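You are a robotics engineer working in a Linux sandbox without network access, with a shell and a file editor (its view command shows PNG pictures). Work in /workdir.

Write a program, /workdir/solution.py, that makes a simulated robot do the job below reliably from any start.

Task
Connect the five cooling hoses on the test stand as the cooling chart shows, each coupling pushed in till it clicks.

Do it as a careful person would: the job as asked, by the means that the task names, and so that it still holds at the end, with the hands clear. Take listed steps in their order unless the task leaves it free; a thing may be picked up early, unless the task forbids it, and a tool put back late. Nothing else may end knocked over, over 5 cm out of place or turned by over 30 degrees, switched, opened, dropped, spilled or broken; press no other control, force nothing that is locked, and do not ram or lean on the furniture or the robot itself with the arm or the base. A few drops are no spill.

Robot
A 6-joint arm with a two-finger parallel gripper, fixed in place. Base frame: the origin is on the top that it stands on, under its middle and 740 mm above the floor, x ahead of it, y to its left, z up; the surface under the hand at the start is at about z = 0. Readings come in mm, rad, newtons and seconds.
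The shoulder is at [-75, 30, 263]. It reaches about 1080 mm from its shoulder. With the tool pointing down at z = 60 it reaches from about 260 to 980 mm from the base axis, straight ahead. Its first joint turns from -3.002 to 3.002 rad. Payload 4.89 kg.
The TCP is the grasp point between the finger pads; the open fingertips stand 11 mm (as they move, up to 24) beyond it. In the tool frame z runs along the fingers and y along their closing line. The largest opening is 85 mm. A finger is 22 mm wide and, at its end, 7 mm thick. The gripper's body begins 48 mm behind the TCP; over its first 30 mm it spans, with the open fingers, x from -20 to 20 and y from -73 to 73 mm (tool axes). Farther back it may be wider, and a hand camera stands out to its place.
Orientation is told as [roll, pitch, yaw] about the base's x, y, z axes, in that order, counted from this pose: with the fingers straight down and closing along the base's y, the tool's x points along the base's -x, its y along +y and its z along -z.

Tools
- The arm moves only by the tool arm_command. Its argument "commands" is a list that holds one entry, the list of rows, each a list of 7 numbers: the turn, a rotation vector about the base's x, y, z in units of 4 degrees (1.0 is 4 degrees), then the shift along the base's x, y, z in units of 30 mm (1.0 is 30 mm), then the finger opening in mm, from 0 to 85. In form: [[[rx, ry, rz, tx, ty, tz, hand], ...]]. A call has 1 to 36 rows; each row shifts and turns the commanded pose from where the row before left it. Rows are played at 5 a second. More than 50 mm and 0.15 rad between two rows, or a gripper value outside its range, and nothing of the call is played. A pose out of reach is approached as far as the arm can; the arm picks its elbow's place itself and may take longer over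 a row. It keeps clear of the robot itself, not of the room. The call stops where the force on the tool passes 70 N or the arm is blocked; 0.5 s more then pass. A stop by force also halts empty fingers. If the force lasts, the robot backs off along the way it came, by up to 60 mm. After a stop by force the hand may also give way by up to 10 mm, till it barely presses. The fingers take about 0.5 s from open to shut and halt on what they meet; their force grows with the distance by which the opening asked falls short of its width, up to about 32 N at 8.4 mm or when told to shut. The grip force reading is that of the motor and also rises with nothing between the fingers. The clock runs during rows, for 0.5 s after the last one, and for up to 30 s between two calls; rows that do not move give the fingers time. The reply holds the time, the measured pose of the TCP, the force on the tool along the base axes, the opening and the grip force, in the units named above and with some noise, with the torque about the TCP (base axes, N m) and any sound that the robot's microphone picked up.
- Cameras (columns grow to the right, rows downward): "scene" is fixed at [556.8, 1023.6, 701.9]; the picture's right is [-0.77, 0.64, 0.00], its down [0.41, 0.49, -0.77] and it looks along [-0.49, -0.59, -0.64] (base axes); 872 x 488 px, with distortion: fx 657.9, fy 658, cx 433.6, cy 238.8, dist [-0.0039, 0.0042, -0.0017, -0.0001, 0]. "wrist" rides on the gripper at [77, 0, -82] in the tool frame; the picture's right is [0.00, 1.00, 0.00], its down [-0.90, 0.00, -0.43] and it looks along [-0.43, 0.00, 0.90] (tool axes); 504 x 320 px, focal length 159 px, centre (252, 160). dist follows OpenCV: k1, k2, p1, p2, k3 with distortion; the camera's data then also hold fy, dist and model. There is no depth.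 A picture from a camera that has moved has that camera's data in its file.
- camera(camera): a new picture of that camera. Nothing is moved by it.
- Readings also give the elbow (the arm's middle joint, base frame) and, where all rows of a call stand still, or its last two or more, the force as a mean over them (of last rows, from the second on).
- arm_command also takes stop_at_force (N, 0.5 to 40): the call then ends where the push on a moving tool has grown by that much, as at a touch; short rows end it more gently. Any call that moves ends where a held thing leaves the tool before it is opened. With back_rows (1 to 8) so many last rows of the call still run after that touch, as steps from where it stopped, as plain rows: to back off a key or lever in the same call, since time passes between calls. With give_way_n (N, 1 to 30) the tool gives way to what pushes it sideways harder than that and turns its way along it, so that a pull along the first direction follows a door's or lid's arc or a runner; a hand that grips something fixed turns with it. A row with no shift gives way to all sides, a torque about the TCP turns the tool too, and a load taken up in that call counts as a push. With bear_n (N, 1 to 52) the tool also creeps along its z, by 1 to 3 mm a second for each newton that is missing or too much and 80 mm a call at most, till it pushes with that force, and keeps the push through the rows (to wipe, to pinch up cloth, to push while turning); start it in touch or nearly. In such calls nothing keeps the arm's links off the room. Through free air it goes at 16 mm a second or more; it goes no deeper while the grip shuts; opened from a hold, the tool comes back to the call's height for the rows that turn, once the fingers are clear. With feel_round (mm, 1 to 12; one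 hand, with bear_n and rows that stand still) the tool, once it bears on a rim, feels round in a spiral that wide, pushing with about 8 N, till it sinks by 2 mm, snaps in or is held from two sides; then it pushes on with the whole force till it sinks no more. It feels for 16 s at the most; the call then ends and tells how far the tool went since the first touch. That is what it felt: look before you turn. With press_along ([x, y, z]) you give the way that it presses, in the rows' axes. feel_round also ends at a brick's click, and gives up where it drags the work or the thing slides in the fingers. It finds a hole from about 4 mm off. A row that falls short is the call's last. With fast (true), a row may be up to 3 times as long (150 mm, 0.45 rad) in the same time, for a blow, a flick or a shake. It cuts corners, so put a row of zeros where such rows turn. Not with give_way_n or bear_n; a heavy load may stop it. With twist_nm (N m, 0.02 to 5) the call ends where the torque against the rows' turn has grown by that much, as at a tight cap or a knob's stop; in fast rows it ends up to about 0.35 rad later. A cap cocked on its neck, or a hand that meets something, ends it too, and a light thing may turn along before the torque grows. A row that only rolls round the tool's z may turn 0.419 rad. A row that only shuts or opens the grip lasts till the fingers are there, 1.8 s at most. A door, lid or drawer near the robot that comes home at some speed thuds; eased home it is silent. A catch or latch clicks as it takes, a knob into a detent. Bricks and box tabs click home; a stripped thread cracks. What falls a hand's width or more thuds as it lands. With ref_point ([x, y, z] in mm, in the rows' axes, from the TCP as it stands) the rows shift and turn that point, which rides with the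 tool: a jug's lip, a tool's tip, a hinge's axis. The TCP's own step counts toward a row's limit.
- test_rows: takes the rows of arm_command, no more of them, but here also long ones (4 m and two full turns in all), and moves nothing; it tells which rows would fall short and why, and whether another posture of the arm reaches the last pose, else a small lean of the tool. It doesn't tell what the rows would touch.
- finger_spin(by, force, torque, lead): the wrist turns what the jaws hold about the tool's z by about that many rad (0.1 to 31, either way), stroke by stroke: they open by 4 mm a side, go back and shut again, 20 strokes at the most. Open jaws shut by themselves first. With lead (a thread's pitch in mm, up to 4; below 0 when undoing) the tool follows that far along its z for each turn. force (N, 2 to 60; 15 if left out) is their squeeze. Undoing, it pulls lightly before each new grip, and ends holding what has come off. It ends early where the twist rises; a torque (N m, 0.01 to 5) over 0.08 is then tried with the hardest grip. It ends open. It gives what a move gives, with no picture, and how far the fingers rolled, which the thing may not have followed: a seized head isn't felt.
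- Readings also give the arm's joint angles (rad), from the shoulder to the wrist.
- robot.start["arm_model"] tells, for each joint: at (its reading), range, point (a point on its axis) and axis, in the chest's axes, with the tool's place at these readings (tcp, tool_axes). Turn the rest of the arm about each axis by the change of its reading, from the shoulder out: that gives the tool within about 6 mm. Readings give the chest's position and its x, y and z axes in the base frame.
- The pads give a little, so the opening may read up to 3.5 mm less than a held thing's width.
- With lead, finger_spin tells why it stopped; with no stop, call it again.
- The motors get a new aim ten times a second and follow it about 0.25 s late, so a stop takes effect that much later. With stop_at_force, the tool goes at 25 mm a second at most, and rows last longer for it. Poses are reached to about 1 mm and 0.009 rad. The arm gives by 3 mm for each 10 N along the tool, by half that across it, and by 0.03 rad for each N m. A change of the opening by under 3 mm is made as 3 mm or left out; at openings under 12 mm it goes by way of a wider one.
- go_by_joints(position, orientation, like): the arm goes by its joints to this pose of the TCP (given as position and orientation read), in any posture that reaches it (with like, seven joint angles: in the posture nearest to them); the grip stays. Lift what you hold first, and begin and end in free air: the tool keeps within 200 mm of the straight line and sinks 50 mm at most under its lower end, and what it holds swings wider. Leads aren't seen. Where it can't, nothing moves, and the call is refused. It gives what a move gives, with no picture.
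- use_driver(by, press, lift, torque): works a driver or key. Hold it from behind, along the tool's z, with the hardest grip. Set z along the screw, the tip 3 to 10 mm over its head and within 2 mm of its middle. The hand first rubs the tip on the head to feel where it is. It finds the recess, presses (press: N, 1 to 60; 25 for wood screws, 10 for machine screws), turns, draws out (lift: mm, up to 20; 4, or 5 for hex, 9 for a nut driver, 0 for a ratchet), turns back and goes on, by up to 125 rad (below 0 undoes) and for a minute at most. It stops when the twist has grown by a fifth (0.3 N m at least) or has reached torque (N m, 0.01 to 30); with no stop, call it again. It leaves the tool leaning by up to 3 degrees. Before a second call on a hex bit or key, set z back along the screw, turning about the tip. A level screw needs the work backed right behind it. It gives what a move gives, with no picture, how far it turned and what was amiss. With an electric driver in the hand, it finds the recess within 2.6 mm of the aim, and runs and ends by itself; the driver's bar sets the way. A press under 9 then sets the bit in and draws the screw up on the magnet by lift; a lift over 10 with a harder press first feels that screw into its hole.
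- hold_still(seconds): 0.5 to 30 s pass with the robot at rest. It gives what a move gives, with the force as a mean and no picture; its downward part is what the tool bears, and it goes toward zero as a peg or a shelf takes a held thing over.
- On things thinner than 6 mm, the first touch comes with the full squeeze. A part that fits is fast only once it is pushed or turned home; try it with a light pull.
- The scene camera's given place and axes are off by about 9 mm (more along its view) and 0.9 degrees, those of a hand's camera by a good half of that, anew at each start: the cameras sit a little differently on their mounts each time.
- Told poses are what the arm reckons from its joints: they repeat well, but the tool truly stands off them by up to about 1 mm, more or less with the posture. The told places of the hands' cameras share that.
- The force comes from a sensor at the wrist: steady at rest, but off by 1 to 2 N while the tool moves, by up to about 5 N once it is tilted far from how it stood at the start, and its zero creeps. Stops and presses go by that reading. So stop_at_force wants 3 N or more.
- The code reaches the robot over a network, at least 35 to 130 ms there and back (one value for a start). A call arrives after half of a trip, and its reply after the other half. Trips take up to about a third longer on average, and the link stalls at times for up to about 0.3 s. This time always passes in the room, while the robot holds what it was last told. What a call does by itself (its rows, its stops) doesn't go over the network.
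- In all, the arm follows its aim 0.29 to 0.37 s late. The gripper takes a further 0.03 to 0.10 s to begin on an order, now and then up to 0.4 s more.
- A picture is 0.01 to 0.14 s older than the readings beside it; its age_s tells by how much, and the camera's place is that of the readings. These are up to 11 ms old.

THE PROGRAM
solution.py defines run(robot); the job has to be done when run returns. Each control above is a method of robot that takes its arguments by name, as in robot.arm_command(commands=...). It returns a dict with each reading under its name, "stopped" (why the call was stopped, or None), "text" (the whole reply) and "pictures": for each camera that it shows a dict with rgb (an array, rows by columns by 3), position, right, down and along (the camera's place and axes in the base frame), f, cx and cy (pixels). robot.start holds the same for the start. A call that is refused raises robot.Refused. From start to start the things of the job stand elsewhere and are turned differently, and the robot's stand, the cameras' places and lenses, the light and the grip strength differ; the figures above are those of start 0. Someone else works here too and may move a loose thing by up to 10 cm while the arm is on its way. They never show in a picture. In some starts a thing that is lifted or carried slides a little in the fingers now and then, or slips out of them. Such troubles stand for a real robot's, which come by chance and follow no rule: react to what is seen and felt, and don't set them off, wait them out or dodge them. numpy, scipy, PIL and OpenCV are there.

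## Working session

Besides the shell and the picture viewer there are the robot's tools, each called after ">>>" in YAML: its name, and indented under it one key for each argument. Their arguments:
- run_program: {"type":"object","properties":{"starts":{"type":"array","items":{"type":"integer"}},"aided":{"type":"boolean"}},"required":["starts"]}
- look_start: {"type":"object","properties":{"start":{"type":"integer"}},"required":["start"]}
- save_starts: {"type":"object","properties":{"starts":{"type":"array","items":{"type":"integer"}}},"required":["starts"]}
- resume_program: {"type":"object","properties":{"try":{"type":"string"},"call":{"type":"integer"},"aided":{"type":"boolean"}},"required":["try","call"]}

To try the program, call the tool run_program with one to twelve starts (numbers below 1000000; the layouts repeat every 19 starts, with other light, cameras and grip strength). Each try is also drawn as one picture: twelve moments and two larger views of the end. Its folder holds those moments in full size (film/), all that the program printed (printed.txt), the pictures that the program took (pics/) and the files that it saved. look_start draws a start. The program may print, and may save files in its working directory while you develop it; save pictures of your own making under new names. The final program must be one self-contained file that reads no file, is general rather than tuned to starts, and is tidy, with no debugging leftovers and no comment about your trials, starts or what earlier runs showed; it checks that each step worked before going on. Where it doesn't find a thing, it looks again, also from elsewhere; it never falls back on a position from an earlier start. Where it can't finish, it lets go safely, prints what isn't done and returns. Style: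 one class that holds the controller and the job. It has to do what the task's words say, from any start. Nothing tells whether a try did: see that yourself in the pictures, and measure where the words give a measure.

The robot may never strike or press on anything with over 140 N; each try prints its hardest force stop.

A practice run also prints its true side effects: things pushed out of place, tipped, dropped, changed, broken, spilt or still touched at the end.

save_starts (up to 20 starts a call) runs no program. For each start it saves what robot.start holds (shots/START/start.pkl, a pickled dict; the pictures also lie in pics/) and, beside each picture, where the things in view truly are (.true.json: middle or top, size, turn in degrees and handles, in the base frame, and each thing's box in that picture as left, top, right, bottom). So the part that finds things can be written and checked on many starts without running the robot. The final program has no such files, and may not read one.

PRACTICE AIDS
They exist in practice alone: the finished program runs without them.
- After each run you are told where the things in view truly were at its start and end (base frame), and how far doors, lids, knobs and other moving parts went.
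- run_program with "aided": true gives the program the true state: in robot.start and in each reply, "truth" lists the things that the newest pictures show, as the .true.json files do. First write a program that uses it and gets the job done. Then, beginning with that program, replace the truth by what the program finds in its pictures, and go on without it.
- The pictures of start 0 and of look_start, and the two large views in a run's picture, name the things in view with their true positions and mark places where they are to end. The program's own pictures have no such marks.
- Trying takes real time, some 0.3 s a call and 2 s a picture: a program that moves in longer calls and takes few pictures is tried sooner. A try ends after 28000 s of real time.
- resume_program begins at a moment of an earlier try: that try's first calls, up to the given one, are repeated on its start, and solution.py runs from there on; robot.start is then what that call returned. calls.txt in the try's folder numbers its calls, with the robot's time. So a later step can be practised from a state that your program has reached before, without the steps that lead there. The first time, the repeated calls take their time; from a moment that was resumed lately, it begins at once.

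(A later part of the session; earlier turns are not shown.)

>>> run_program:
  starts: [5,9]
  aided: true

```text
start 5: the program ran to its end; ended at 362 s after 181 calls; force stops 0; side effects: none; picture: runs/009_start5/film.png
truly, at the start (base frame, mm): blue hose middle [439.0, -116.0, 4.0]; blue coupling middle [257.0, -115.0, 7.0], turned -174.0 degrees; blue coupling middle [622.0, -116.0, 7.0], turned -175.0 degrees; yellow hose middle [433.0, -364.0, 4.0]; yellow coupling middle [275.0, -364.0, 7.0], turned -148.0 degrees; yellow coupling middle [590.0, -364.0, 7.0], turned -147.0 degrees; green hose middle [396.0, -74.0, 4.0]; green coupling middle [213.0, -72.0, 7.0], turned -173.0 degrees; green coupling middle [578.0, -77.0, 7.0], turned -170.0 degrees; white hose middle [410.0, -331.0, 4.0]; white coupling middle [263.0, -331.0, 7.0], turned -46.0 degrees; white coupling middle [558.0, -331.0, 7.0], turned -52.0 degrees; red hose middle [368.0, -278.0, 4.0]; red coupling middle [186.0, -283.0, 7.0], turned -171.0 degrees; red coupling middle [551.0, -274.0, 7.0], turned -175.0 degrees; cooling chart middle [494.0, 107.0, 133.0], turned 19.0 degrees
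truly, at the end (base frame, mm): blue hose middle [444.0, -116.0, 4.0]; blue coupling middle [262.0, -115.0, 7.0], turned 180.0 degrees; blue coupling middle [627.0, -117.0, 7.0], turned -171.0 degrees; yellow hose middle [433.0, -364.0, 4.0]; yellow coupling middle [275.0, -364.0, 7.0], turned -160.0 degrees; yellow coupling middle [590.0, -364.0, 7.0], turned -159.0 degrees; green hose middle [397.0, -186.0, 38.0]; green coupling middle [246.0, -269.0, 11.0], turned -83.0 degrees; green coupling middle [533.0, -75.0, 9.0], turned 144.0 degrees; white hose middle [484.0, -73.0, 9.0]; white coupling middle [350.0, -134.0, 8.0], turned 108.0 degrees; white coupling middle [616.0, -6.0, 7.0], turned -59.0 degrees; red hose middle [368.0, -278.0, 4.0]; red coupling middle [186.0, -283.0, 7.0], turned 177.0 degrees; red coupling middle [551.0, -274.0, 7.0], turned -177.0 degrees
.62, array([ -2., -82.,   7.])), ('yellow', 0.61, array([  87., -164.,    9.])), ('white', 0.6, array([  75., -131.,    9.]))] {'blue': np.int64(1), 'yellow': np.int64(1), 'green': np.int64(0), 'white': np.int64(0), 'red': 0} 
[129]  option blue [413.  84.   7.] (np.float64(1.1), np.float64(23.0)) 
[129]  option red [337. -73.   8.] None 
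[129]  option green [325. 111.  10.] (np.float64(7.6), np.float64(-2.0)) 
[129]  option yellow [ 376. -164.    9.] (np.float64(3.6), np.float64(2.7)) 
[129]  option white [ 343. -131.    9.] (np.float64(1.2), np.float64(2.4)) 
[129]  option blue [74. 85.  7.] None 
[129]  option green [ 56. -66.  16.] None 
[129]  option red [ -2. -82.   7.] None 
[129]  option yellow [  87. -164.    9.] (np.float64(3.2), np.float64(2.6)) 
[129]  option white [  75. -131.    9.] (np.float64(2.8), np.float64(3.2)) 
[138] close green 0.76 [533.59 -78.94   8.67] tilt 79.09 0.75 [([533.0, -79.0, 9.0], 83)]
Trying again: the fingers met something 4 mm before the green coupling
[160] ends [('blue', 0.65, array([413.,  84.,   7.])), ('green', 0.65, array([325., 111.,  10.])), ('white', 0.65, array([ 343., -131.,    9.])), ('yellow', 0.64, array([ 376., -164.,    9.])), ('red', 0.64, array([337., -74.,   8.])), ('green', 0.64, array([ 56., -66.,  16.])), ('blue', 0.62, array([74., 85.,  7.])), ('red', 0.62, array([ -2., -83.,   7.])), ('yellow', 0.61, array([  87., -164.,    9.])), ('white', 0.58, array([  75., -131.,    9.]))] {'blue': np.int64(1), 'yellow': np.int64(1), 'green': np.int64(0), 'white': np.int64(0), 'red': 0} 
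[160]  option blue [413.  84.   7.] (np.float64(1.4), np.float64(20.6)) 
[160]  option green [325. 111.  10.] (np.float64(7.5), np.float64(-1.9)) 
[160]  option white [ 343. -131.    9.] (np.float64(1.2), np.float64(2.4)) 
[160]  option yellow [ 376. -164.    9.] (np.float64(3.4), np.float64(2.9)) 
[160]  option red [337. -74.   8.] None 
[160]  option green [ 56. -66.  16.] None 
[160]  option blue [74. 85.  7.] None 
[160]  option red [ -2. -83.   7.] None 
[160]  option yellow [  87. -164.    9.] (np.float64(2.9), np.float64(2.8)) 
[160]  option white [  75. -131.    9.] (np.float64(3.8), np.float64(3.9)) 
[169] close white 0.63 [ 558.38 -331.6     7.95] tilt 89.06 0.72 [([558.0, -331.0, 7.0], 90)]
[172] taken 1.82 2.86 32 80.0 2.2 14.5 [ 0.27 -0.47  0.48] 
Trying again: carrying ended early (stopped in row 24: the arm was blocked (upper arm on something outside); the commanded pose is now the measured one)
[178] end {}

start 9: the program ran to its end; ended at 685 s after 449 calls; force stops 0; side effects: none; picture: runs/009_start9/film.png
truly, at the start (base frame, mm): blue hose middle [385.0, -125.0, 4.0]; blue coupling middle [203.0, -130.0, 7.0], turned -172.0 degrees; blue coupling middle [568.0, -119.0, 7.0], turned -173.0 degrees; yellow hose middle [350.0, -370.0, 4.0]; yellow coupling middle [193.0, -368.0, 7.0], turned -171.0 degrees; yellow coupling middle [507.0, -379.0, 7.0], turned 175.0 degrees; green hose middle [449.0, -95.0, 4.0]; green coupling middle [267.0, -96.0, 7.0], turned -172.0 degrees; green coupling middle [632.0, -94.0, 7.0], turned -168.0 degrees; white hose middle [431.0, -356.0, 4.0]; white coupling middle [284.0, -346.0, 7.0], turned 174.0 degrees; white coupling middle [578.0, -368.0, 7.0], turned 176.0 degrees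; red hose middle [409.0, -290.0, 4.0]; red coupling middle [227.0, -294.0, 7.0], turned -171.0 degrees; red coupling middle [592.0, -286.0, 7.0], turned -175.0 degrees
truly, at the end (base frame, mm): blue hose middle [385.0, -125.0, 4.0]; blue coupling middle [203.0, -130.0, 7.0], turned -172.0 degrees; blue coupling middle [568.0, -119.0, 7.0], turned -173.0 degrees; yellow hose middle [350.0, -378.0, 4.0]; yellow coupling middle [192.0, -382.0, 7.0], turned -170.0 degrees; yellow coupling middle [507.0, -376.0, 7.0], turned -159.0 degrees; green hose middle [410.0, -190.0, 147.0]; green coupling middle [337.0, -201.0, 55.0], turned 140.0 degrees; green coupling middle [483.0, -201.0, 56.0], turned -141.0 degrees; white hose middle [548.0, -199.0, 135.0]; white coupling middle [525.0, -201.0, 55.0], turned 157.0 degrees; white coupling middle [577.0, -201.0, 55.0], turned -134.0 degrees; red hose middle [525.0, -195.0, 142.0]; red coupling middle [431.0, -201.0, 55.0], turned 100.0 degrees; red coupling middle [619.0, -201.0, 55.0], turned -86.0 degrees
.1]  14.4 
[332] push 7.84 [-1.   2.3  5.2]  14.4 
[333] push 9.02 [-1.6  2.1 10.1]  14.4 
[334] push 9.88 [-2.   1.9 14.1]  14.4 
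[335] push 10.21 [-1.3  2.1 18.7]  14.4 
[336] push 14.3 [0.2 0.3 9.9] heard: snap 14.4 
[337] eased 14.24 [ 0.9 -0.2  4.3] heard: snap 
[349] free end [('white', 0.64, array([208., -57.,  36.]), array([-0.46, -0.16, -0.87]))] [([403.0, -259.0, 22.0], 36), ([577.0, -201.0, 55.0], 1)]
[358] close white 0.61 [ 402.68 -259.7    22.77] tilt 29.75 0.62 [([403.0, -259.0, 22.0], 36), ([577.0, -201.0, 55.0], 1)]
[361] taken 1.69 14.14 32 80.0 8.0 14.4 [ 0.15 -0.03  0.61] 
[367] hover [ 525.01 -201.5    73.47] 14.4 [([525.0, -201.0, 73.0], 7), ([577.0, -201.0, 55.0], 1)]
[368] touch 2.73 [0.  0.4 2.1] 
[369] push 3.07 [-0.1  0.4  7.7]  14.1 
[370] push 5.4 [0.1 0.5 6.2]  14.1 
[371] push 5.63 [ 0.2  0.4 15.3]  14.1 
[372] push 5.88 [ 0.3  0.4 18.4]  14.1 
[373] push 6.96 [-0.1  0.7 23.4]  14.1 
[374] push 8.11 [ 0.2  0.5 26.8]  14.1 
[375] push 9.33 [ 1.4 -0.2 26.8]  14.1 
[376] push 14.2 [-0.5 -2.9 20.1] heard: snap 14.1 
[377] eased 14.15 [-0.7 -2.3  8.8] heard: snap 
[397] ends [('yellow', 0.63, array([ 293., -177.,    7.])), ('yellow', 0.56, array([   5., -168.,    8.])), ('blue', 0.49, array([14., 70.,  7.])), ('blue', 0.48, array([354.,  80.,   7.]))] {'blue': 0, 'yellow': 0} 
[397]  option yellow [ 293. -177.    7.] (np.float64(1.1), np.float64(20.0)) 
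[397]  option yellow [   5. -168.    8.] (np.float64(0.4), np.float64(22.4)) 
[397]  option blue [14. 70.  7.] None 
[397]  option blue [354.  80.   7.] None 
[406] close yellow 0.55 [ 191.33 -368.48    7.23] tilt 87.58 0.49 [([193.0, -368.0, 7.0], 90)]
[409] taken 1.08 23.19 32 86.0 4.5 14.4 [-0.07 -0.16 -0.04] 
Trying again: the hand cannot get at UPPER OUT
[430] ends [('yellow', 0.62, array([ 289., -177.,    7.])), ('yellow', 0.52, array([   0., -181.,    8.])), ('blue', 0.51, array([14., 70.,  7.])), ('blue', 0.48, array([354.,  80.,   7.]))] {'blue': 0, 'yellow': 0} 
[430]  option yellow [ 289. -177.    7.] (np.float64(1.1), np.float64(20.0)) 
[430]  option yellow [   0. -181.    8.] (np.float64(0.4), np.float64(22.6)) 
[430]  option blue [14. 70.  7.] None 
[430]  option blue [354.  80.   7.] None 
[439] close yellow 0.67 [ 504.25 -378.27    7.12] tilt 89.51 0.66 [([503.0, -378.0, 7.0], 90)]
[442] taken 1.08 20.65 32 86.0 3.2 14.4 [ 0.15 -0.89 -0.43] 
Trying again: the hand cannot get at LOWER IN
[446] end {6: 'green', 3: 'green', 9: 'red', 5: 'red', 8: 'white', 7: 'white'}
```

```bash
cd /workdir && sed -e 's/np.float64//g; s/np.int64//g; s/array//g' runs/009_start5/printed.txt | grep -v option | cut -c1-330; echo; sed -e 's/np.float64//g; s/np.int64//g; s/array//g' runs/009_start9/printed.txt | cut -c1-260 | head -120
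```

```text
[25] chart True True {'blue': [1, 4], 'yellow': [0, 2], 'green': [3, 6], 'white': [7, 8], 'red': [5, 9]} 
[43] ends [('green', 0.68, ([ 25., 129.,   7.])), ('blue', 0.67, ([408.,  84.,   7.])), ('green', 0.66, ([364., 123.,   7.])), ('white', 0.64, ([ 343., -131.,    9.])), ('red', 0.64, ([337., -73.,   7.])), ('yellow', 0.64, ([ 376., -164.,    9.])), ('blue', 0.62, ([69., 85.,  7.])), ('white', 0.62, ([  75., -131.,    9.])), ('re
[52] close green 0.78 [579.12 -78.01   7.36] tilt 88.48 0.8 [([213.0, -72.0, 7.0], 90), ([578.0, -77.0, 7.0], 90)]
[55] taken 1.08 6.29 32 86.0 4.5 14.5 [-0.62 -0.25  0.11] 
[61] hang [ 423.94 -310.47  435.35] [ 348.94 -310.53    0.  ] 111.35 [([300.0, -299.0, 178.0], 4), ([434.0, -314.0, 425.0], 51)]
[63] landed [ 148. -109.    0.] [([482.0, -279.0, 111.0], 2)]
[66] hover [ 482.85 -201.42   73.61] 14.5 [([482.0, -204.0, 72.0], 2)]
[67] touch -0.52 [0.1 0.8 2.4] 
[68] push -0.58 [-0.4  0.1 10.9]  14.5 
[69] push -0.57 [ 0.  -0.7 19.8]  14.5 
[70] push -0.48 [ 0.6 -0.3 28.8]  14.5 
[71] push 1.1 [ 1.3  0.5 29.5]  14.5 
[72] push 2.66 [ 1.2  0.2 31.3]  14.5 
[73] push 3.36 [ 1.4  1.7 39. ]  14.5 
[74] push 3.42 [ 0.5  1.  47.1]  14.5 
[75] eased 3.41 [ 1.2  1.2 15.9]  
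Trying again: the green coupling did not click into INVERTER IN
[96] ends [('green', 0.69, ([333., 101.,   9.])), ('blue', 0.66, ([408.,  84.,   7.])), ('white', 0.64, ([ 343., -131.,    9.])), ('blue', 0.64, ([69., 85.,  7.])), ('red', 0.63, ([337., -73.,   7.])), ('yellow', 0.63, ([ 376., -164.,    9.])), ('white', 0.61, ([  75., -131.,    9.])), ('red', 0.61, ([ -2., -82.,   7.])), ('yell
[105] close blue 0.73 [ 622.8  -116.82    7.42] tilt 88.72 0.74 [([257.0, -115.0, 7.0], 90), ([622.0, -116.0, 7.0], 90)]
[108] taken 1.08 20.07 32 86.0 4.5 14.5 [-0.51 -0.6   0.32] 
Trying again: the hand cannot get at WATER FLOW
[129] ends [('blue', 0.67, ([413.,  84.,   7.])), ('red', 0.65, ([337., -73.,   8.])), ('green', 0.65, ([325., 111.,  10.])), ('yellow', 0.64, ([ 376., -164.,    9.])), ('white', 0.64, ([ 343., -131.,    9.])), ('blue', 0.63, ([74., 85.,  7.])), ('green', 0.62, ([ 56., -66.,  16.])), ('red', 0.62, ([ -2., -82.,   7.])), ('yellow
[138] close green 0.76 [533.59 -78.94   8.67] tilt 79.09 0.75 [([533.0, -79.0, 9.0], 83)]
Trying again: the fingers met something 4 mm before the green coupling
[160] ends [('blue', 0.65, ([413.,  84.,   7.])), ('green', 0.65, ([325., 111.,  10.])), ('white', 0.65, ([ 343., -131.,    9.])), ('yellow', 0.64, ([ 376., -164.,    9.])), ('red', 0.64, ([337., -74.,   8.])), ('green', 0.64, ([ 56., -66.,  16.])), ('blue', 0.62, ([74., 85.,  7.])), ('red', 0.62, ([ -2., -83.,   7.])), ('yellow
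[169] close white 0.63 [ 558.38 -331.6     7.95] tilt 89.06 0.72 [([558.0, -331.0, 7.0], 90)]
[172] taken 1.82 2.86 32 80.0 2.2 14.5 [ 0.27 -0.47  0.48] 
Trying again: carrying ended early (stopped in row 24: the arm was blocked (upper arm on something outside); the commanded pose is now the measured one)
[178] end {} 

[25] chart True True {'blue': [1, 4], 'yellow': [0, 2], 'green': [3, 6], 'white': [7, 8], 'red': [5, 9]} 
[43] ends [('green', 0.75, ([417., 106.,   7.])), ('green', 0.69, ([ 80., 104.,   8.])), ('white', 0.65, ([ 364., -166.,    8.])), ('blue', 0.65, ([354.,  81.,   7.])), ('yellow', 0.63, ([ 293., -177.,    8.])), ('red', 0.61, ([ 39., -93.,   7.])), ('red', 0.6
[43]  option green [417. 106.   7.] ((1.2), (13.6)) 
[43]  option green [ 80. 104.   8.] None 
[43]  option white [ 364. -166.    8.] ((0.5), (19.6)) 
[43]  option blue [354.  81.   7.] None 
[43]  option yellow [ 293. -177.    8.] ((11.9), (-6.0)) 
[43]  option red [ 39. -93.   7.] ((2.3), (20.4)) 
[43]  option red [377. -85.   7.] ((6.6), (20.1)) 
[43]  option white [  96. -148.    8.] ((3.7), (2.2)) 
[43]  option blue [14. 70.  7.] None 
[43]  option yellow [   5. -168.    8.] ((0.4), (20.4)) 
[52] close green 0.79 [632.49 -94.58   7.13] tilt 89.48 0.81 [([267.0, -96.0, 7.0], 90), ([632.0, -94.0, 7.0], 90)]
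[55] taken 1.08 14.3 32 86.0 3.2 14.4 [-0.16 -0.35  0.06] 
[60] hang [ 440.04 -322.52  411.  ] [ 365.04 -322.53    0.  ] 87.0 [([310.0, -314.0, 156.0], 5), ([450.0, -323.0, 402.0], 51)]
[62] landed [ 164. -121.    0.] [([483.0, -277.0, 113.0], 1)]
[65] hover [ 483.01 -201.51   73.47] 14.4 [([483.0, -202.0, 73.0], 1)]
[66] touch 3.67 [-0.2  0.8  1.1] 
[67] push 4.73 [0.1 4.  7.3]  14.4 
[68] push 6.81 [-2.5  3.3  4.9]  14.4 
[69] push 7.99 [1.3 2.5 9.4]  14.4 
[70] push 8.79 [-0.6  1.  14.7]  14.4 
[71] push 12.03 [-0.2  1.2  9.5] heard: snap 14.4 
[72] eased 12.11 [0.1 1.  5.2] heard: snap 
[84] free end [('green', 0.49, ([109., -76.,  25.]), ([-0.02, -0.73, -0.68]))] [([310.0, -288.0, 17.0], 48), ([483.0, -201.0, 56.0], 0)]
[93] close green 0.67 [ 309.72 -288.27   15.99] tilt 45.81 0.64 [([310.0, -288.0, 17.0], 48), ([483.0, -201.0, 56.0], 0)]
[96] taken 0.38 5.49 32 74.0 8.0 14.1 [-0.53 -0.31 -0.01] 
[102] hover [ 337.01 -201.54   73.47] 14.1 [([336.0, -201.0, 75.0], 3), ([483.0, -201.0, 56.0], 0)]
[103] touch 3.72 [2.4 2.  1.9] 
[104] push 4.89 [0.6 0.7 5.7]  14.1 
[105] push 7.3 [0.9 1.2 4.9]  14.1 
[106] push 8.28 [0.3 0.8 9.3]  14.1 
[107] push 9.14 [ 0.8  0.6 13.2]  14.1 
[108] push 9.91 [ 0.6  0.3 17.7]  14.1 
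[109] push 14.04 [ 0.6 -0.2 11. ] heard: snap 14.1 
[110] eased 14.06 [0.6 0.2 4. ] heard: snap 
[130] ends [('red', 0.69, ([377., -86.,   7.])), ('white', 0.65, ([ 364., -166.,    8.])), ('yellow', 0.64, ([ 293., -177.,    8.])), ('white', 0.62, ([  96., -148.,    8.])), ('red', 0.59, ([ 39., -93.,   8.])), ('yellow', 0.55, ([   5., -168.,    8.])), ('bl
[130]  option red [377. -86.   7.] ((3.9), (21.1)) 
[130]  option white [ 364. -166.    8.] ((1.1), (4.2)) 
[130]  option yellow [ 293. -177.    8.] ((11.6), (-5.8)) 
[130]  option white [  96. -148.    8.] ((3.0), (2.9)) 
[130]  option red [ 39. -93.   8.] ((1.2), (19.9)) 
[130]  option yellow [   5. -168.    8.] ((0.4), (22.8)) 
[130]  option blue [354.  80.   7.] None 
[130]  option blue [14. 70.  7.] None 
[139] close red 0.69 [ 225.91 -294.1     6.91] tilt 88.93 0.74 [([227.0, -294.0, 7.0], 90), ([592.0, -286.0, 7.0], 90)]
[142] taken 1.97 20.89 32 86.0 3.2 14.4 [ 0.16  0.51 -0.36] 
Trying again: the hand cannot get at WATER RETURN
[163] ends [('red', 0.7, ([373., -86.,   8.])), ('white', 0.65, ([ 364., -166.,    8.])), ('yellow', 0.63, ([ 293., -177.,    8.])), ('white', 0.6, ([  96., -148.,    8.])), ('red', 0.59, ([ 35., -95.,   8.])), ('yellow', 0.57, ([   5., -168.,    8.])), ('blue
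[163]  option red [373. -86.   8.] ((3.9), (20.2)) 
[163]  option white [ 364. -166.    8.] ((1.1), (19.9)) 
[163]  option yellow [ 293. -177.    8.] ((11.6), (-3.0)) 
[163]  option white [  96. -148.    8.] ((3.3), (2.6)) 
[163]  option red [ 35. -95.   8.] ((1.1), (20.6)) 
[163]  option yellow [   5. -168.    8.] ((0.4), (22.8)) 
[163]  option blue [14. 70.  7.] None 
[163]  option blue [353.  80.   7.] None 
[172] close red 0.77 [ 588.04 -286.13    7.28] tilt 89.83 0.75 [([222.0, -296.0, 7.0], 90), ([587.0, -286.0, 7.0], 90)]
[175] taken 3.86 21.17 32 86.0 3.2 14.4 [-0.6  -0.93 -0.55] 
[180] hang [ 568.04 -316.49  357.71] [ 493.04 -316.5     0.  ] 33.71 [([443.0, -304.0, 100.0], 3), ([578.0, -318.0, 350.0], 51)]
[182] landed [ 292. -115.    0.] [([445.0, -280.0, 22.0], 20), ([618.0, -279.0, 113.0], 1)]
[185] hover [ 619.01 -201.47   73.47] 14.4 [([444.0, -274.0, 19.0], 37), ([618.0, -204.0, 74.0], 1)]
[186] touch 0.51 [0.7 0.1 1.1] 
[187] push 0.53 [0.4 0.  8.3]  14.4 
[188] push 0.49 [-0.7 -2.3 15.8]  14.4 
[189] push 0.57 [-0.9  0.4 24.2]  14.4 
[190] push 2.03 [ 0.5  0.3 27.1]  14.4 
[191] push 3.35 [ 2.4  2.5 28.4]  14.4 
[192] push 3.49 [-0.6  1.4 36.9]  14.4 
[193] push 3.5 [-1.5  2.2 44.8]  14.1 
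[194] eased 3.49 [ 2.  -0.5 16.3]  
Trying again: the red coupling did not click into METER OUT
[215] ends [('white', 0.65, ([ 364., -166.,    8.])), ('yellow', 0.64, ([ 293., -177.,    8.])), ('red', 0.62, ([493.,  65.,  10.])), ('red', 0.61, ([206., -76.,  20.])), ('white', 0.58, ([  96., -148.,    8.])), ('yellow', 0.56, ([   5., -168.,    8.])), ('bl
[215]  option white [ 364. -166.    8.] ((1.1), (20.1)) 
[215]  option yellow [ 293. -177.    8.] ((11.8), (-5.9)) 
[215]  option red [493.  65.  10.] ((0.4), (19.9)) 
[215]  option red [206. -76.  20.] ((2.4), (2.7)) 
[215]  option white [  96. -148.    8.] ((6.3), (1.9)) 
[215]  option yellow [   5. -168.    8.] ((1.1), (23.0)) 
[215]  option blue [14. 70.  7.] None 
[215]  option blue [353.  80.   7.] None 
[224] close red 0.76 [ 708.06 -134.54    8.06] tilt 81.7 0.73 [([398.0, -284.0, 14.0], 59), ([707.0, -134.0, 9.0], 81)]
[227] taken 0.44 20.77 32 80.0 6.0 14.4 [ 0.22 -0.86  0.03] 
[232] hang [ 568.04 -316.49  411.  ] [ 493.04 -316.5     0.  ] 87.0 [([578.0, -318.0, 404.0], 51)]
[234] landed [ 292. -115.    0.] [([448.0, -309.0, 23.0], 3), ([619.0, -278.0, 114.0], 1)]
[237] hover [ 619.01 -201.47   73.47] 14.1 [([447.0, -297.0, 20.0], 35), ([620.0, -203.0, 75.0], 1)]
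[238] touch 1.87 [ 0.   0.4 -0.1] 
[239] push 3.01 [0.  2.3 2. ]  14.4 
[240] push 4.21 [0.1 1.1 4.4]  14.4 
[241] push 5.58 [0.2 0.7 8.9]  14.4 
[242] push 7.58 [0.1 0.9 8.9]  14.4 
[243] push 8.13 [-0.1  0.6 13.3]  14.4 
[244] push 8.6 [-0.2  0.7 17.5]  14.1 
[245] push 9.35 [-0.1  0.7 22.9]  14.1 
[246] push 9.82 [-0.4  1.4 27.4]  14.1 
[247] push 11.32 [-0.4  1.7 29.6]  14.1 
[248] push 15.5 [ 0.5  1.4 21.7] heard: snap 14.1 
[249] eased 15.57 [-0.3  1.2 12.9] heard: snap 
[261] free end [('red', 0.74, ([243., -84.,  27.]), ([ 0.11, -0.69, -0.72]))] [([445.0, -294.0, 18.0], 43), ([619.0, -201.0, 55.0], 2)]
[270] close red 0.7 [ 445.3  -294.83   16.82] tilt 41.67 0.72 [([445.0, -294.0, 18.0], 43), ([619.0, -201.0, 55.0], 2)]
[273] taken 0.5 20.89 32 80.0 8.0 14.4 [-0.33  0.04  0.76] 
[279] hover [ 431.01 -201.52   73.47] 14.1 [([431.0, -201.0, 75.0], 2), ([619.0, -201.0, 55.0], 1)]
[280] touch 4.63 [-0.3 -0.1  2.5] 
[281] push 5.1 [-0.4  0.   7.5]  14.1 
[282] push 7.79 [-0.2 -0.1  7.2]  14.1 
[283] push 8.55 [0.1 1.2 9.6]  14.1 
[284] push 9.03 [ 0.4  0.6 15.7]  14.1 
[285] push 11.3 [-0.1 -0.2 10.5]  14.1 
[286] push 13.8 [ 0.   0.2 15.4] heard: snap 14.1 
[287] eased 13.86 [0.1 0.4 6.7] heard: snap 
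[307] ends [('white', 0.65, ([ 364., -166.,    8.])), ('yellow', 0.63, ([ 293., -177.,    8.])), ('white', 0.61, ([  96., -148.,    9.])), ('yellow', 0.56, ([   5., -168.,    8.])), ('blue', 0.53, ([353.,  80.,   7.])), ('blue', 0.53, ([14., 70.,  7.]))] {'blu
[307]  option white [ 364. -166.    8.] ((0.5), (19.7)) 
[307]  option yellow [ 293. -177.    8.] ((11.9), (-5.0)) 
[307]  option white [  96. -148.    9.] ((5.6), (1.5)) 
[307]  option yellow [   5. -168.    8.] ((0.4), (22.1)) 
[307]  option blue [353.  80.   7.] None 
[307]  option blue [14. 70.  7.] None 
[316] close white 0.73 [ 578.89 -368.77    7.42] tilt 88.21 0.73 [([284.0, -346.0, 7.0], 90), ([578.0, -368.0, 7.0], 90)]
[319] taken 1.08 20.07 32 86.0 4.5 14.4 [ 0.83 -0.41 -0.44] 
[324] hang [ 582.04 -316.48  297.87] [ 507.04 -316.5     0.  ] 43.87 [([446.0, -300.0, 122.0], 10), ([591.0, -317.0, 291.0], 50)]
```

View /workdir/runs/009_start5/film.png

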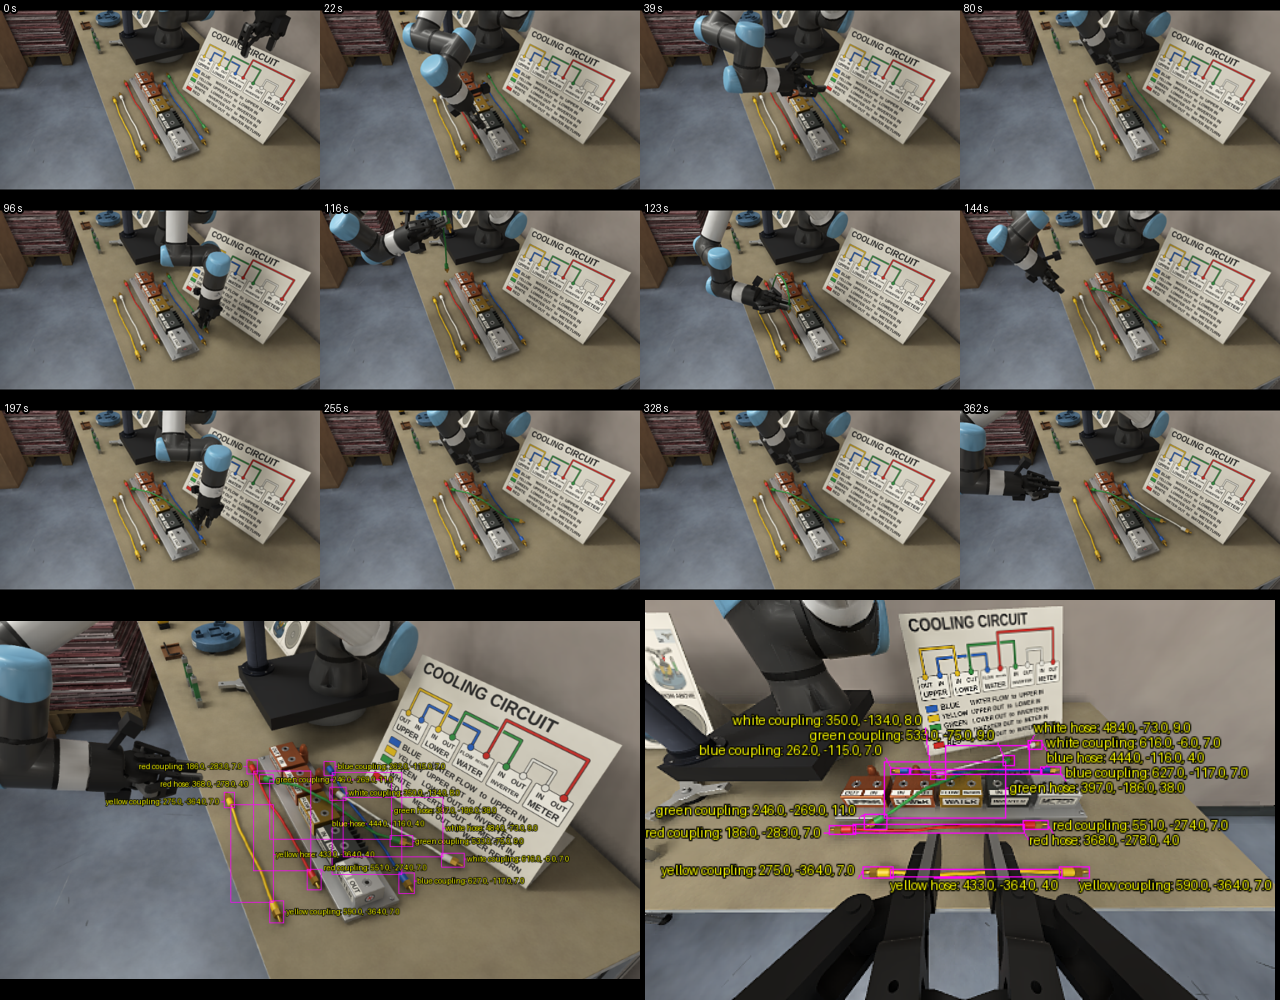

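```bash
cd /workdir; ls; wc -l src/*; cat build.sh; cat src/00_head.py; cat src/10_arm.py
```

```text
build.sh
dev
pics
runs
shots
solution.py
src
start0
v
  140 src/00_head.py
  269 src/10_arm.py
  225 src/20_see.py
  307 src/30_find.py
  264 src/40_hand.py
  112 src/90_job.py
 1317 total
#!/bin/bash
cd /workdir
cat src/*.py > dev/core.py
if [ "$1" = final ]; then grep -v '#DBG' dev/core.py > solution.py; else cat dev/core.py dev/wrap.py > solution.py; fi
python3 -m py_compile solution.py && rm -rf __pycache__
"""Plugs the five cooling hoses into the test stand as its chart shows.

Lengths are in mm and angles in rad. A pose is a pair (position, rotation) of the TCP in the base frame. The stand
frame has s along the row of ports, t across it toward the chart and z up; its origin lies under the first port.
"""
from types import SimpleNamespace as Record

import cv2
import numpy as np
from scipy import ndimage, optimize, sparse, spatial
from scipy.spatial.transform import Rotation

UP = np.array([0.0, 0.0, 1.0])
TOOL_DOWN = np.diag([-1.0, 1.0, -1.0])
WIDE = 85.0

# The stand: five blocks with two upright ports each, on a plate. Boxes are (s0, s1, t0, t1, z0, z1).
PORT_S = np.array([94.0 * (k // 2) + 42.0 * (k % 2) for k in range(10)])
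PORT_Z = 45.5
PORT_NAMES = ("UPPER OUT", "UPPER IN", "LOWER IN", "LOWER OUT", "WATER FLOW", "WATER RETURN",
              "INVERTER IN", "INVERTER OUT", "METER IN", "METER OUT")
BLOCK_RGB = ((170, 80, 45), (170, 80, 45), (165, 125, 45), (60, 64, 62), (160, 160, 160))
STAND_BOXES = ([(-36, 454, -60, 50, 0, 10)] + [(s - 21, s + 63, -33, 25, 10, 45) for s in PORT_S[::2]]
               + [(12, 30, 25, 45, 10, 62), (106, 124, 25, 45, 10, 62), (182, 236, 25, 46, 18, 34),
                  (265, 341, 25, 43, 10, 43)])
WARM_PARTS = (1, 2, 3, 6, 7, 8)

# The chart: a leaning board whose diagram has one coloured dot for each port, in the order of the stand.
CHART_SIZE = (420.0, 300.0)
CHART_LEANS = np.radians([60, 68, 76])
CHART_DOTS = np.column_stack([(PORT_S - PORT_S.mean()) * 0.857, np.full(10, 181.0)])
CHART_KEYS = np.array([(-178.0, v) for v in (110, 88, 66, 44, 21)])

# The robot's own mounting plate, column and camera post, as boxes in the base frame.
MOUNT_BOXES = ((-120, 150, -215, 125, 70, 100), (-15, 135, -75, 75, 100, 330), (-110, -55, -195, -140, 100, 700),
               (-85, 85, -85, 85, 0, 70))

# A coupling along its axis, from the middle of its sleeve toward its tip: (from, to, radius).
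STUB, SLEEVE, NUT, STEM = (-22.0, -9.0, 3.6), (-9.0, 9.0, 7.5), (9.0, 23.0, 8.2), (23.0, 35.5, 3.5)
SEATED = 23.0
HOSE_RADIUS = 3.6
HOSE_LENGTH = {"blue": 324.0, "yellow": 274.0, "green": 324.0, "white": 254.0, "red": 324.0}
COLOURS = tuple(HOSE_LENGTH)
BRASS = len(COLOURS)

# A hose that hangs from a coupling leaning by HANG_LEAN has its free tip this far aside, and this much more than its
# length below.
HANG_LEAN, HANG_OUT, HANG_EXTRA = 0.9, 75.0, 0.0

# The part of the bench, in the stand frame, on which hoses are looked for, and the pitch of the grid that covers it.
BENCH = (-160, 620, -236, 340, 0, 240)
VOXEL = 4.0


def unit(v):
    v = np.asarray(v, float)
    return v / np.maximum(np.linalg.norm(v, axis=-1, keepdims=True), 1e-9)


def turn(vector):
    return Rotation.from_rotvec(vector).as_matrix()


def turn_between(a, b):
    return Rotation.from_matrix(b @ a.T).as_rotvec()


def axes(z, x):
    """The rotation whose z axis is z and whose x axis is as near to x as can be."""
    z = unit(z)
    x = unit(x - z * np.dot(x, z))
    return np.column_stack([x, np.cross(z, x), z])


def heading(azimuth, elevation=0.0):
    return np.array([np.cos(azimuth) * np.cos(elevation), np.sin(azimuth) * np.cos(elevation), np.sin(elevation)])


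def ramp(value, low, high):
    return np.clip((value - low) / (high - low), 0.0, 1.0)


def lattice(*ranges):
    return np.stack(np.meshgrid(*ranges, indexing="ij"), -1).reshape(-1, len(ranges))


def box_skin(box, pitch):
    """Points on the top and the sides of a box."""
    low, high = np.array(box[::2], float), np.array(box[1::2], float)
    points = lattice(*[np.linspace(a, b, int(np.ceil((b - a) / pitch)) + 1) for a, b in zip(low, high)])
    return points[(points == high).any(1) | (points[:, :2] == low[:2]).any(1)]


def balls(points, radius):
    return np.column_stack([points, np.broadcast_to(radius, len(points))])


def arch(start, end, length):
    """Points on a hose of this length that leaves two places straight up."""
    share = np.linspace(0, 1, 48)[:, None]
    for handle in range(20, 260, 6):
        points = (start + (end - start) * share ** 2 * (3 - 2 * share) + UP * handle * 3 * share * (1 - share))
        if np.linalg.norm(np.diff(points, axis=0), axis=1).sum() > length:
            break
    return points


def coupling_balls(centre, axis):
    return balls(centre + np.outer([-4, 1, 6, 11, 16, 20, 27, 32], axis), [8, 8, 8, 8.5, 8.5, 8.5, 3.5, 3.5])


class Setback(Exception):
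    """A step did not work out; it may be tried again."""


class HoseJob:
    """The arm's controller and the job of connecting the hoses."""

    def __init__(self, robot):
        self.robot = robot
        self.heard = ""
        self.note(robot.start)
        self.aim = (self.position, self.rotation)
        self.opening = WIDE
        self.measure_arm(robot.start["arm_model"])
        self.lens_fault = np.zeros(6)
        self.balance = np.ones(3, np.float32)
        self.stand = None
        self.chart = None
        self.edge = BENCH[2]
        self.circuit = {}
        self.plugged = {}
        self.held = None
        self.lines = {colour: np.zeros((0, 3)) for colour in COLOURS}
        self.ends = []
        self.free_end = {}
        self.mishaps = []
        self.fixtures = np.zeros((0, 4))
        self.update_fixtures()

    # ---------------------------------------------------------------- the arm

    def note(self, reply):
        self.position = np.array(reply["position"], float)
        self.rotation = Rotation.from_euler("xyz", reply["orientation"]).as_matrix() @ TOOL_DOWN
        self.joints = np.delete(np.array(reply["joint angles"], float), 2)
        self.force = np.array(reply["force"], float)
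        self.width = float(reply["width"])
        self.heard += "".join(line for line in reply["text"].splitlines() if line.startswith("heard"))

    def measure_arm(self, model):
        point, axis = np.array(model["point"], float), np.array(model["axis"], float)
        left = axis[1]
        reach = abs(np.dot(np.array(model["tcp"]) - point[5], axis[6]))
        centre = np.array(model["tcp"]) - axis[6] * reach
        self.arm = Record(
            shoulder=point[0] + np.array(self.robot.start["chest position"], float),
            side=np.dot(centre - point[0], left),
            upper=np.linalg.norm(np.cross(point[3] - point[1], left)),
            fore=np.linalg.norm(np.cross(point[4] - point[3], left)),
            wrist=abs(np.dot(centre - point[4], axis[5])),
            hand=reach,
            limits=np.delete(np.array(model["range"], float), 2, axis=0))

    def solve(self, pose):
        """The joint angles for a pose and balls that cover wrist and forearm, or None if it is out of reach."""
        position, rotation = pose
        arm, tool = self.arm, rotation[:, 2]
        centre = position - arm.hand * tool
        offset = centre - arm.shoulder
        radius = np.hypot(offset[0], offset[1])
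        if radius < arm.side + 40:
            return None
        pan = np.arctan2(offset[1], offset[0]) - np.arcsin(arm.side / radius)
        out, left = heading(pan), heading(pan + np.pi / 2)
        bend = np.arccos(np.clip(tool @ left, -1, 1))
        pitch = np.arctan2(-tool @ out, -tool[2])
        link = np.sin(pitch) * UP - np.cos(pitch) * out
        wrist = centre + arm.wrist * link
        ahead, above = (wrist - arm.shoulder) @ out, wrist[2] - arm.shoulder[2]
        cosine = (ahead ** 2 + above ** 2 - arm.upper ** 2 - arm.fore ** 2) / (2 * arm.upper * arm.fore)
        if abs(cosine) > 0.97 or np.sin(bend) < 0.2:
            return None
        elbow = np.arccos(cosine)
        lift = np.arctan2(ahead, above) - np.arctan2(arm.fore * np.sin(elbow), arm.upper + arm.fore * cosine)
        roll = np.arctan2(np.cross(link, rotation[:, 0]) @ tool, link @ rotation[:, 0])
        joints = np.array([pan, lift, elbow, (lift + elbow - pitch + 1.3) % (2 * np.pi) - 1.3, bend, roll])
        if (joints < arm.limits[:, 0] + 0.06).any() or (joints > arm.limits[:, 1] - 0.06).any():
            return None
        root = wrist - arm.side * left
        knee = arm.shoulder + arm.upper * (np.cos(lift) * UP + np.sin(lift) * out)
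        chain = [np.linspace(centre - 25 * link, wrist, 4), np.linspace(wrist, root - 25 * left, 4),
                 np.linspace(root, knee, 8)]
        return joints, balls(np.vstack(chain), 50.0)

    @staticmethod
    def rotation_at(joints):
        pan, lift, elbow, nod, bend, roll = joints
        return (turn(UP * pan) @ turn([0, lift + elbow - nod, 0]) @ turn([np.pi / 2 - bend, 0, 0])
                @ turn(-UP * roll) @ TOOL_DOWN)

    @staticmethod
    def hand_boxes(opening):
        """The y > 0 half of the hand as boxes (x0, x1, y0, y1, z0, z1) in the tool frame; the pad comes first."""
        y = opening / 2
        z = -77.5 + np.sqrt(57.5 ** 2 - (y - 5.7) ** 2)
        boxes = [(-11, 11, y, y + 7, z + 6, z + 44), (-7.5, 7.5, y + 6, y + 13.5, z, z + 37.5),
                 (-13.5, 13.5, y + 1, y + 14, z - 6, z + 7), (-13.5, 13.5, y + 7, y + 31, z - 13, z + 1),
                 (-20, 20, 0, 42, -105, -50), (-37, 37, 0, 37, -280, -85), (-55, -30, 0, 17, -121, -84),
                 (62, 97, 0, 22, -118, -83), (30, 70, 0, 15, -125, -97)]
        for a, b in np.linspace((y + 25.5, z - 6.5), (58 + opening / 18, -63 - opening / 3.6), 4)[1:]:
            boxes.append((-15, 15, a - 11, a + 6, b - 7, b + 9))
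        for a, b in np.linspace((y + 7.5, z), (13.2, -77.5), 4)[1:3]:
            boxes.append((-19.5, 19.5, a - 7, a + 7, b - 10, b + 10))
        return np.array(boxes, float)

    def gap(self, pose, boxes, obstacles):
        """The least distance from the hand to any of these balls; below zero they overlap."""
        local = (obstacles[:, :3] - pose[0]) @ pose[1]
        local[:, 1] = np.abs(local[:, 1])
        reach = obstacles[:, 3] + 25
        near = ((local > boxes[:, ::2].min(0) - reach[:, None]) & (local < boxes[:, 1::2].max(0) + reach[:, None]))
        near = near.all(1)
        if not near.any():
            return 25.0
        local = local[near, None]
        out = np.maximum(boxes[:, ::2] - local, local - boxes[:, 1::2])
        distance = np.linalg.norm(np.maximum(out, 0), axis=2) + np.minimum(out.max(2), 0)
        return min(25.0, (distance.min(1) - obstacles[near, 3]).min())

    @staticmethod
    def heights(pose, boxes):
        """How high the lowest corner of each of the hand's boxes is over the table."""
        x, y, z = pose[1][2]
        return (pose[0][2] + np.minimum(x * boxes[:, 0], x * boxes[:, 1]) - abs(y) * boxes[:, 3]
                + np.minimum(z * boxes[:, 4], z * boxes[:, 5]))

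    def passable(self, poses, margin=8.0, floor=25.0, obstacles=None):
        """Whether the arm can follow these poses in one posture with room to spare."""
        obstacles = self.obstacles() if obstacles is None else obstacles
        boxes, before = self.hand_boxes(self.opening if self.held is None else 16.0), None
        for pose in poses:
            posture = self.solve(pose)
            if posture is None or (before is not None and np.abs(posture[0] - before).max() > 0.6):
                return False
            before, links = posture
            if self.heights(pose, boxes).min() < floor or links[:, 2].min() < 65:
                return False
            low = links[links[:, 2] < 330]
            if len(low) and (spatial.distance.cdist(low[:, :3], obstacles[:, :3]) - obstacles[:, 3]).min() < 50:
                return False
            if self.gap(pose, boxes, obstacles) < margin:
                return False
        return True

    @staticmethod
    def line(start, end, step=40.0, angle=0.13, about=(0, 0, 0)):
        """Poses from start to end, along which the tool's point `about` goes straight."""
        swing = turn_between(start[1], end[1])
        a, b = start[0] + start[1] @ about, end[0] + end[1] @ about
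        count = int(np.ceil(max(np.linalg.norm(b - a) / step, np.linalg.norm(swing) / angle, 1e-3)))
        rotations = [turn(swing * k / count) @ start[1] for k in range(1, count + 1)]
        return [(a + (b - a) * k / count - r @ about, r) for k, r in enumerate(rotations, 1)]

    def polyline(self, poses, **options):
        return [pose for a, b in zip(poses, poses[1:]) for pose in self.line(a, b, **options)]

    def swing(self, start, end):
        """Poses along a straight line, turned the way that the joints take, so that none passes its limit."""
        a, b = self.solve(start), self.solve(end)
        if a is None or b is None:
            return self.line(start, end)
        count = int(np.ceil(max(np.linalg.norm(end[0] - start[0]) / 40, np.abs(b[0] - a[0]).max() / 0.12, 1)))
        shares = np.arange(1, count + 1) / count
        return [(start[0] + (end[0] - start[0]) * k, self.rotation_at(a[0] + (b[0] - a[0]) * k)) for k in shares]

    def rows(self, poses):
        rows, before = [], self.aim
        for pose in self.polyline([self.aim] + list(poses), step=48.0, angle=0.145):
            rows.append([*np.degrees(turn_between(before[1], pose[1])) / 4, *(pose[0] - before[0]) / 30, self.opening])
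            before = pose
        return [[float(value) for value in row] for row in rows]

    def reachable(self, poses, hop=False):
        """Asks the robot's own controller whether it would follow these poses; with hop, from a way above the first."""
        if hop:
            above = [(p + UP * max(0.0, 300 - p[2]), r) for p, r in (self.aim, poses[0])]
            poses = above[:1] + self.swing(*above) + poses
        every = int(np.ceil(len(poses) / 34))
        rows, before = [], self.aim
        for pose in poses[::-1][::every][::-1]:
            rows.append([*np.degrees(turn_between(before[1], pose[1])) / 4, *(pose[0] - before[0]) / 30, self.opening])
            before = pose
        try:
            reply = self.robot.test_rows(commands=[[[float(value) for value in row] for row in rows]])
        except self.robot.Refused:
            return False
        return "every row is in reach" in reply["text"]

    def play(self, poses, **options):
        """Moves through the poses; returns why the arm stopped early, or None."""
        rows = self.rows(poses)
        while rows:
            reply = self.robot.arm_command(commands=[rows[:36]], **options)
            rows = rows[36:]
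            self.note(reply)
            if reply["stopped"]:
                self.aim = (self.position, self.rotation)
                return reply["stopped"]
        self.aim = poses[-1]
        return None

    def move(self, poses, **options):
        """Moves through free air, and fails if the arm is stopped or falls short."""
        stopped = self.play(poses, **options)
        slip, twist = self.position - self.aim[0], turn_between(self.aim[1], self.rotation)
        if stopped or np.linalg.norm(slip) > 4 or np.linalg.norm(twist) > 0.04:
            self.aim = (self.position, self.rotation)
            raise Setback(f"a move ended early ({stopped or 'it fell short'})")
        self.aim = (self.aim[0] + 0.3 * slip, turn(0.3 * twist) @ self.aim[1])

    def set_opening(self, opening):
        self.opening = float(opening)
        self.play([self.aim])

    def route(self, goal, but=None):
        """A clear way for the hand from here to a pose, or None."""
        start, obstacles = self.aim, self.obstacles(but)
        if not self.passable([goal], obstacles=obstacles):
            return None
        boxes = self.hand_boxes(self.opening)
        margin = min(8.0, self.gap(start, boxes, obstacles) - 1)
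        floor = min(25.0, self.heights(start, boxes).min() - 1)
        for height in (0, 220, 300, 380, 460):
            for back in (0, 60):
                leave = (start[0] - back * start[1][:, 2], start[1])
                enter = (goal[0] - back * goal[1][:, 2], goal[1])
                first, last = [(p + UP * max(0.0, height - p[2]), r) for p, r in (leave, enter)]
                poses = (self.polyline([start, leave, first]) + self.swing(first, last)
                         + self.polyline([last, enter, goal]))
                poses = [b for a, b in zip([start] + poses, poses) if self.apart(a, b)] or [goal]
                if self.passable(poses, margin, floor, obstacles) and self.reachable(poses):
                    return poses
        return None

    @staticmethod
    def apart(a, b):
        return np.linalg.norm(a[0] - b[0]) > 0.05 or np.abs(a[1] - b[1]).max() > 1e-3

    def travel(self, goal):
        poses = self.route(goal)
        if poses is None:
            raise Setback("found no clear way for the hand")
        self.move(poses)

    # ---------------------------------------------------------------- what is in the way

    def world(self, points):
        """From the stand frame to the base frame."""
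        return np.asarray(points, float) @ self.stand.rotation.T + self.stand.origin

    def on_stand(self, points):
        return (np.asarray(points, float) - self.stand.origin) @ self.stand.rotation

    def port(self, number):
        return self.world([PORT_S[number], 0, self.stand.top])

    def update_fixtures(self):
        parts = [balls(box_skin(box, 18), 14.0) for box in MOUNT_BOXES]
        self.mount = np.vstack(parts)
        parts = []
        if self.stand is not None:
            parts += [balls(self.world(box_skin(box, 6)), 0.0) for box in STAND_BOXES]
        if self.chart is not None:
            width, height = CHART_SIZE
            face = lattice(np.linspace(-width / 2, width / 2, 36), np.linspace(0, height, 26))
            parts.append(balls(self.chart_points(self.chart, face), 7.0 + face[:, 1] / 40))
        self.fixtures = np.vstack(parts + [self.mount])

    def solids(self):
        """What must not be touched: the fixtures and the couplings that are home."""
        return np.vstack([self.fixtures] + [coupling_balls(self.port(k) + UP * SEATED, -UP) for k in self.plugged])

    def loose_things(self, but=None):
        """The hoses and loose couplings as last seen, leaving out one coupling and the hose next to it."""
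        parts = [np.zeros((0, 4))]
        for colour, points in self.lines.items():
            if but is not None and colour == but.colour:
                points = points[np.linalg.norm(points - but.centre, axis=1) > 38]
            parts.append(balls(points, HOSE_RADIUS))
        for end in self.ends:
            if but is None or np.linalg.norm(end.centre - but.centre) > 11:
                parts.append(coupling_balls(end.centre, end.axis))
        return np.vstack(parts)

    def arches(self, but=None):
        """Roughly where the hoses rise that have been plugged in, with a margin."""
        parts = [np.zeros((0, 4))]
        for colour, ports in self.circuit.items():
            feet = [self.port(number) + UP * (SEATED + 9) for number in ports if number in self.plugged]
            if len(feet) == 1 and colour in self.free_end and but is None:
                feet.append(self.free_end[colour] + UP * 45)
            if len(feet) == 2:
                points = arch(*feet, HOSE_LENGTH[colour] - 18)
                parts.append(balls(points, 4 + 20 * ramp(points[:, 2], 70, 150)))
        return np.vstack(parts)

    def obstacles(self, but=None):
        return np.vstack([self.solids(), self.loose_things(but), self.arches(but)])
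```

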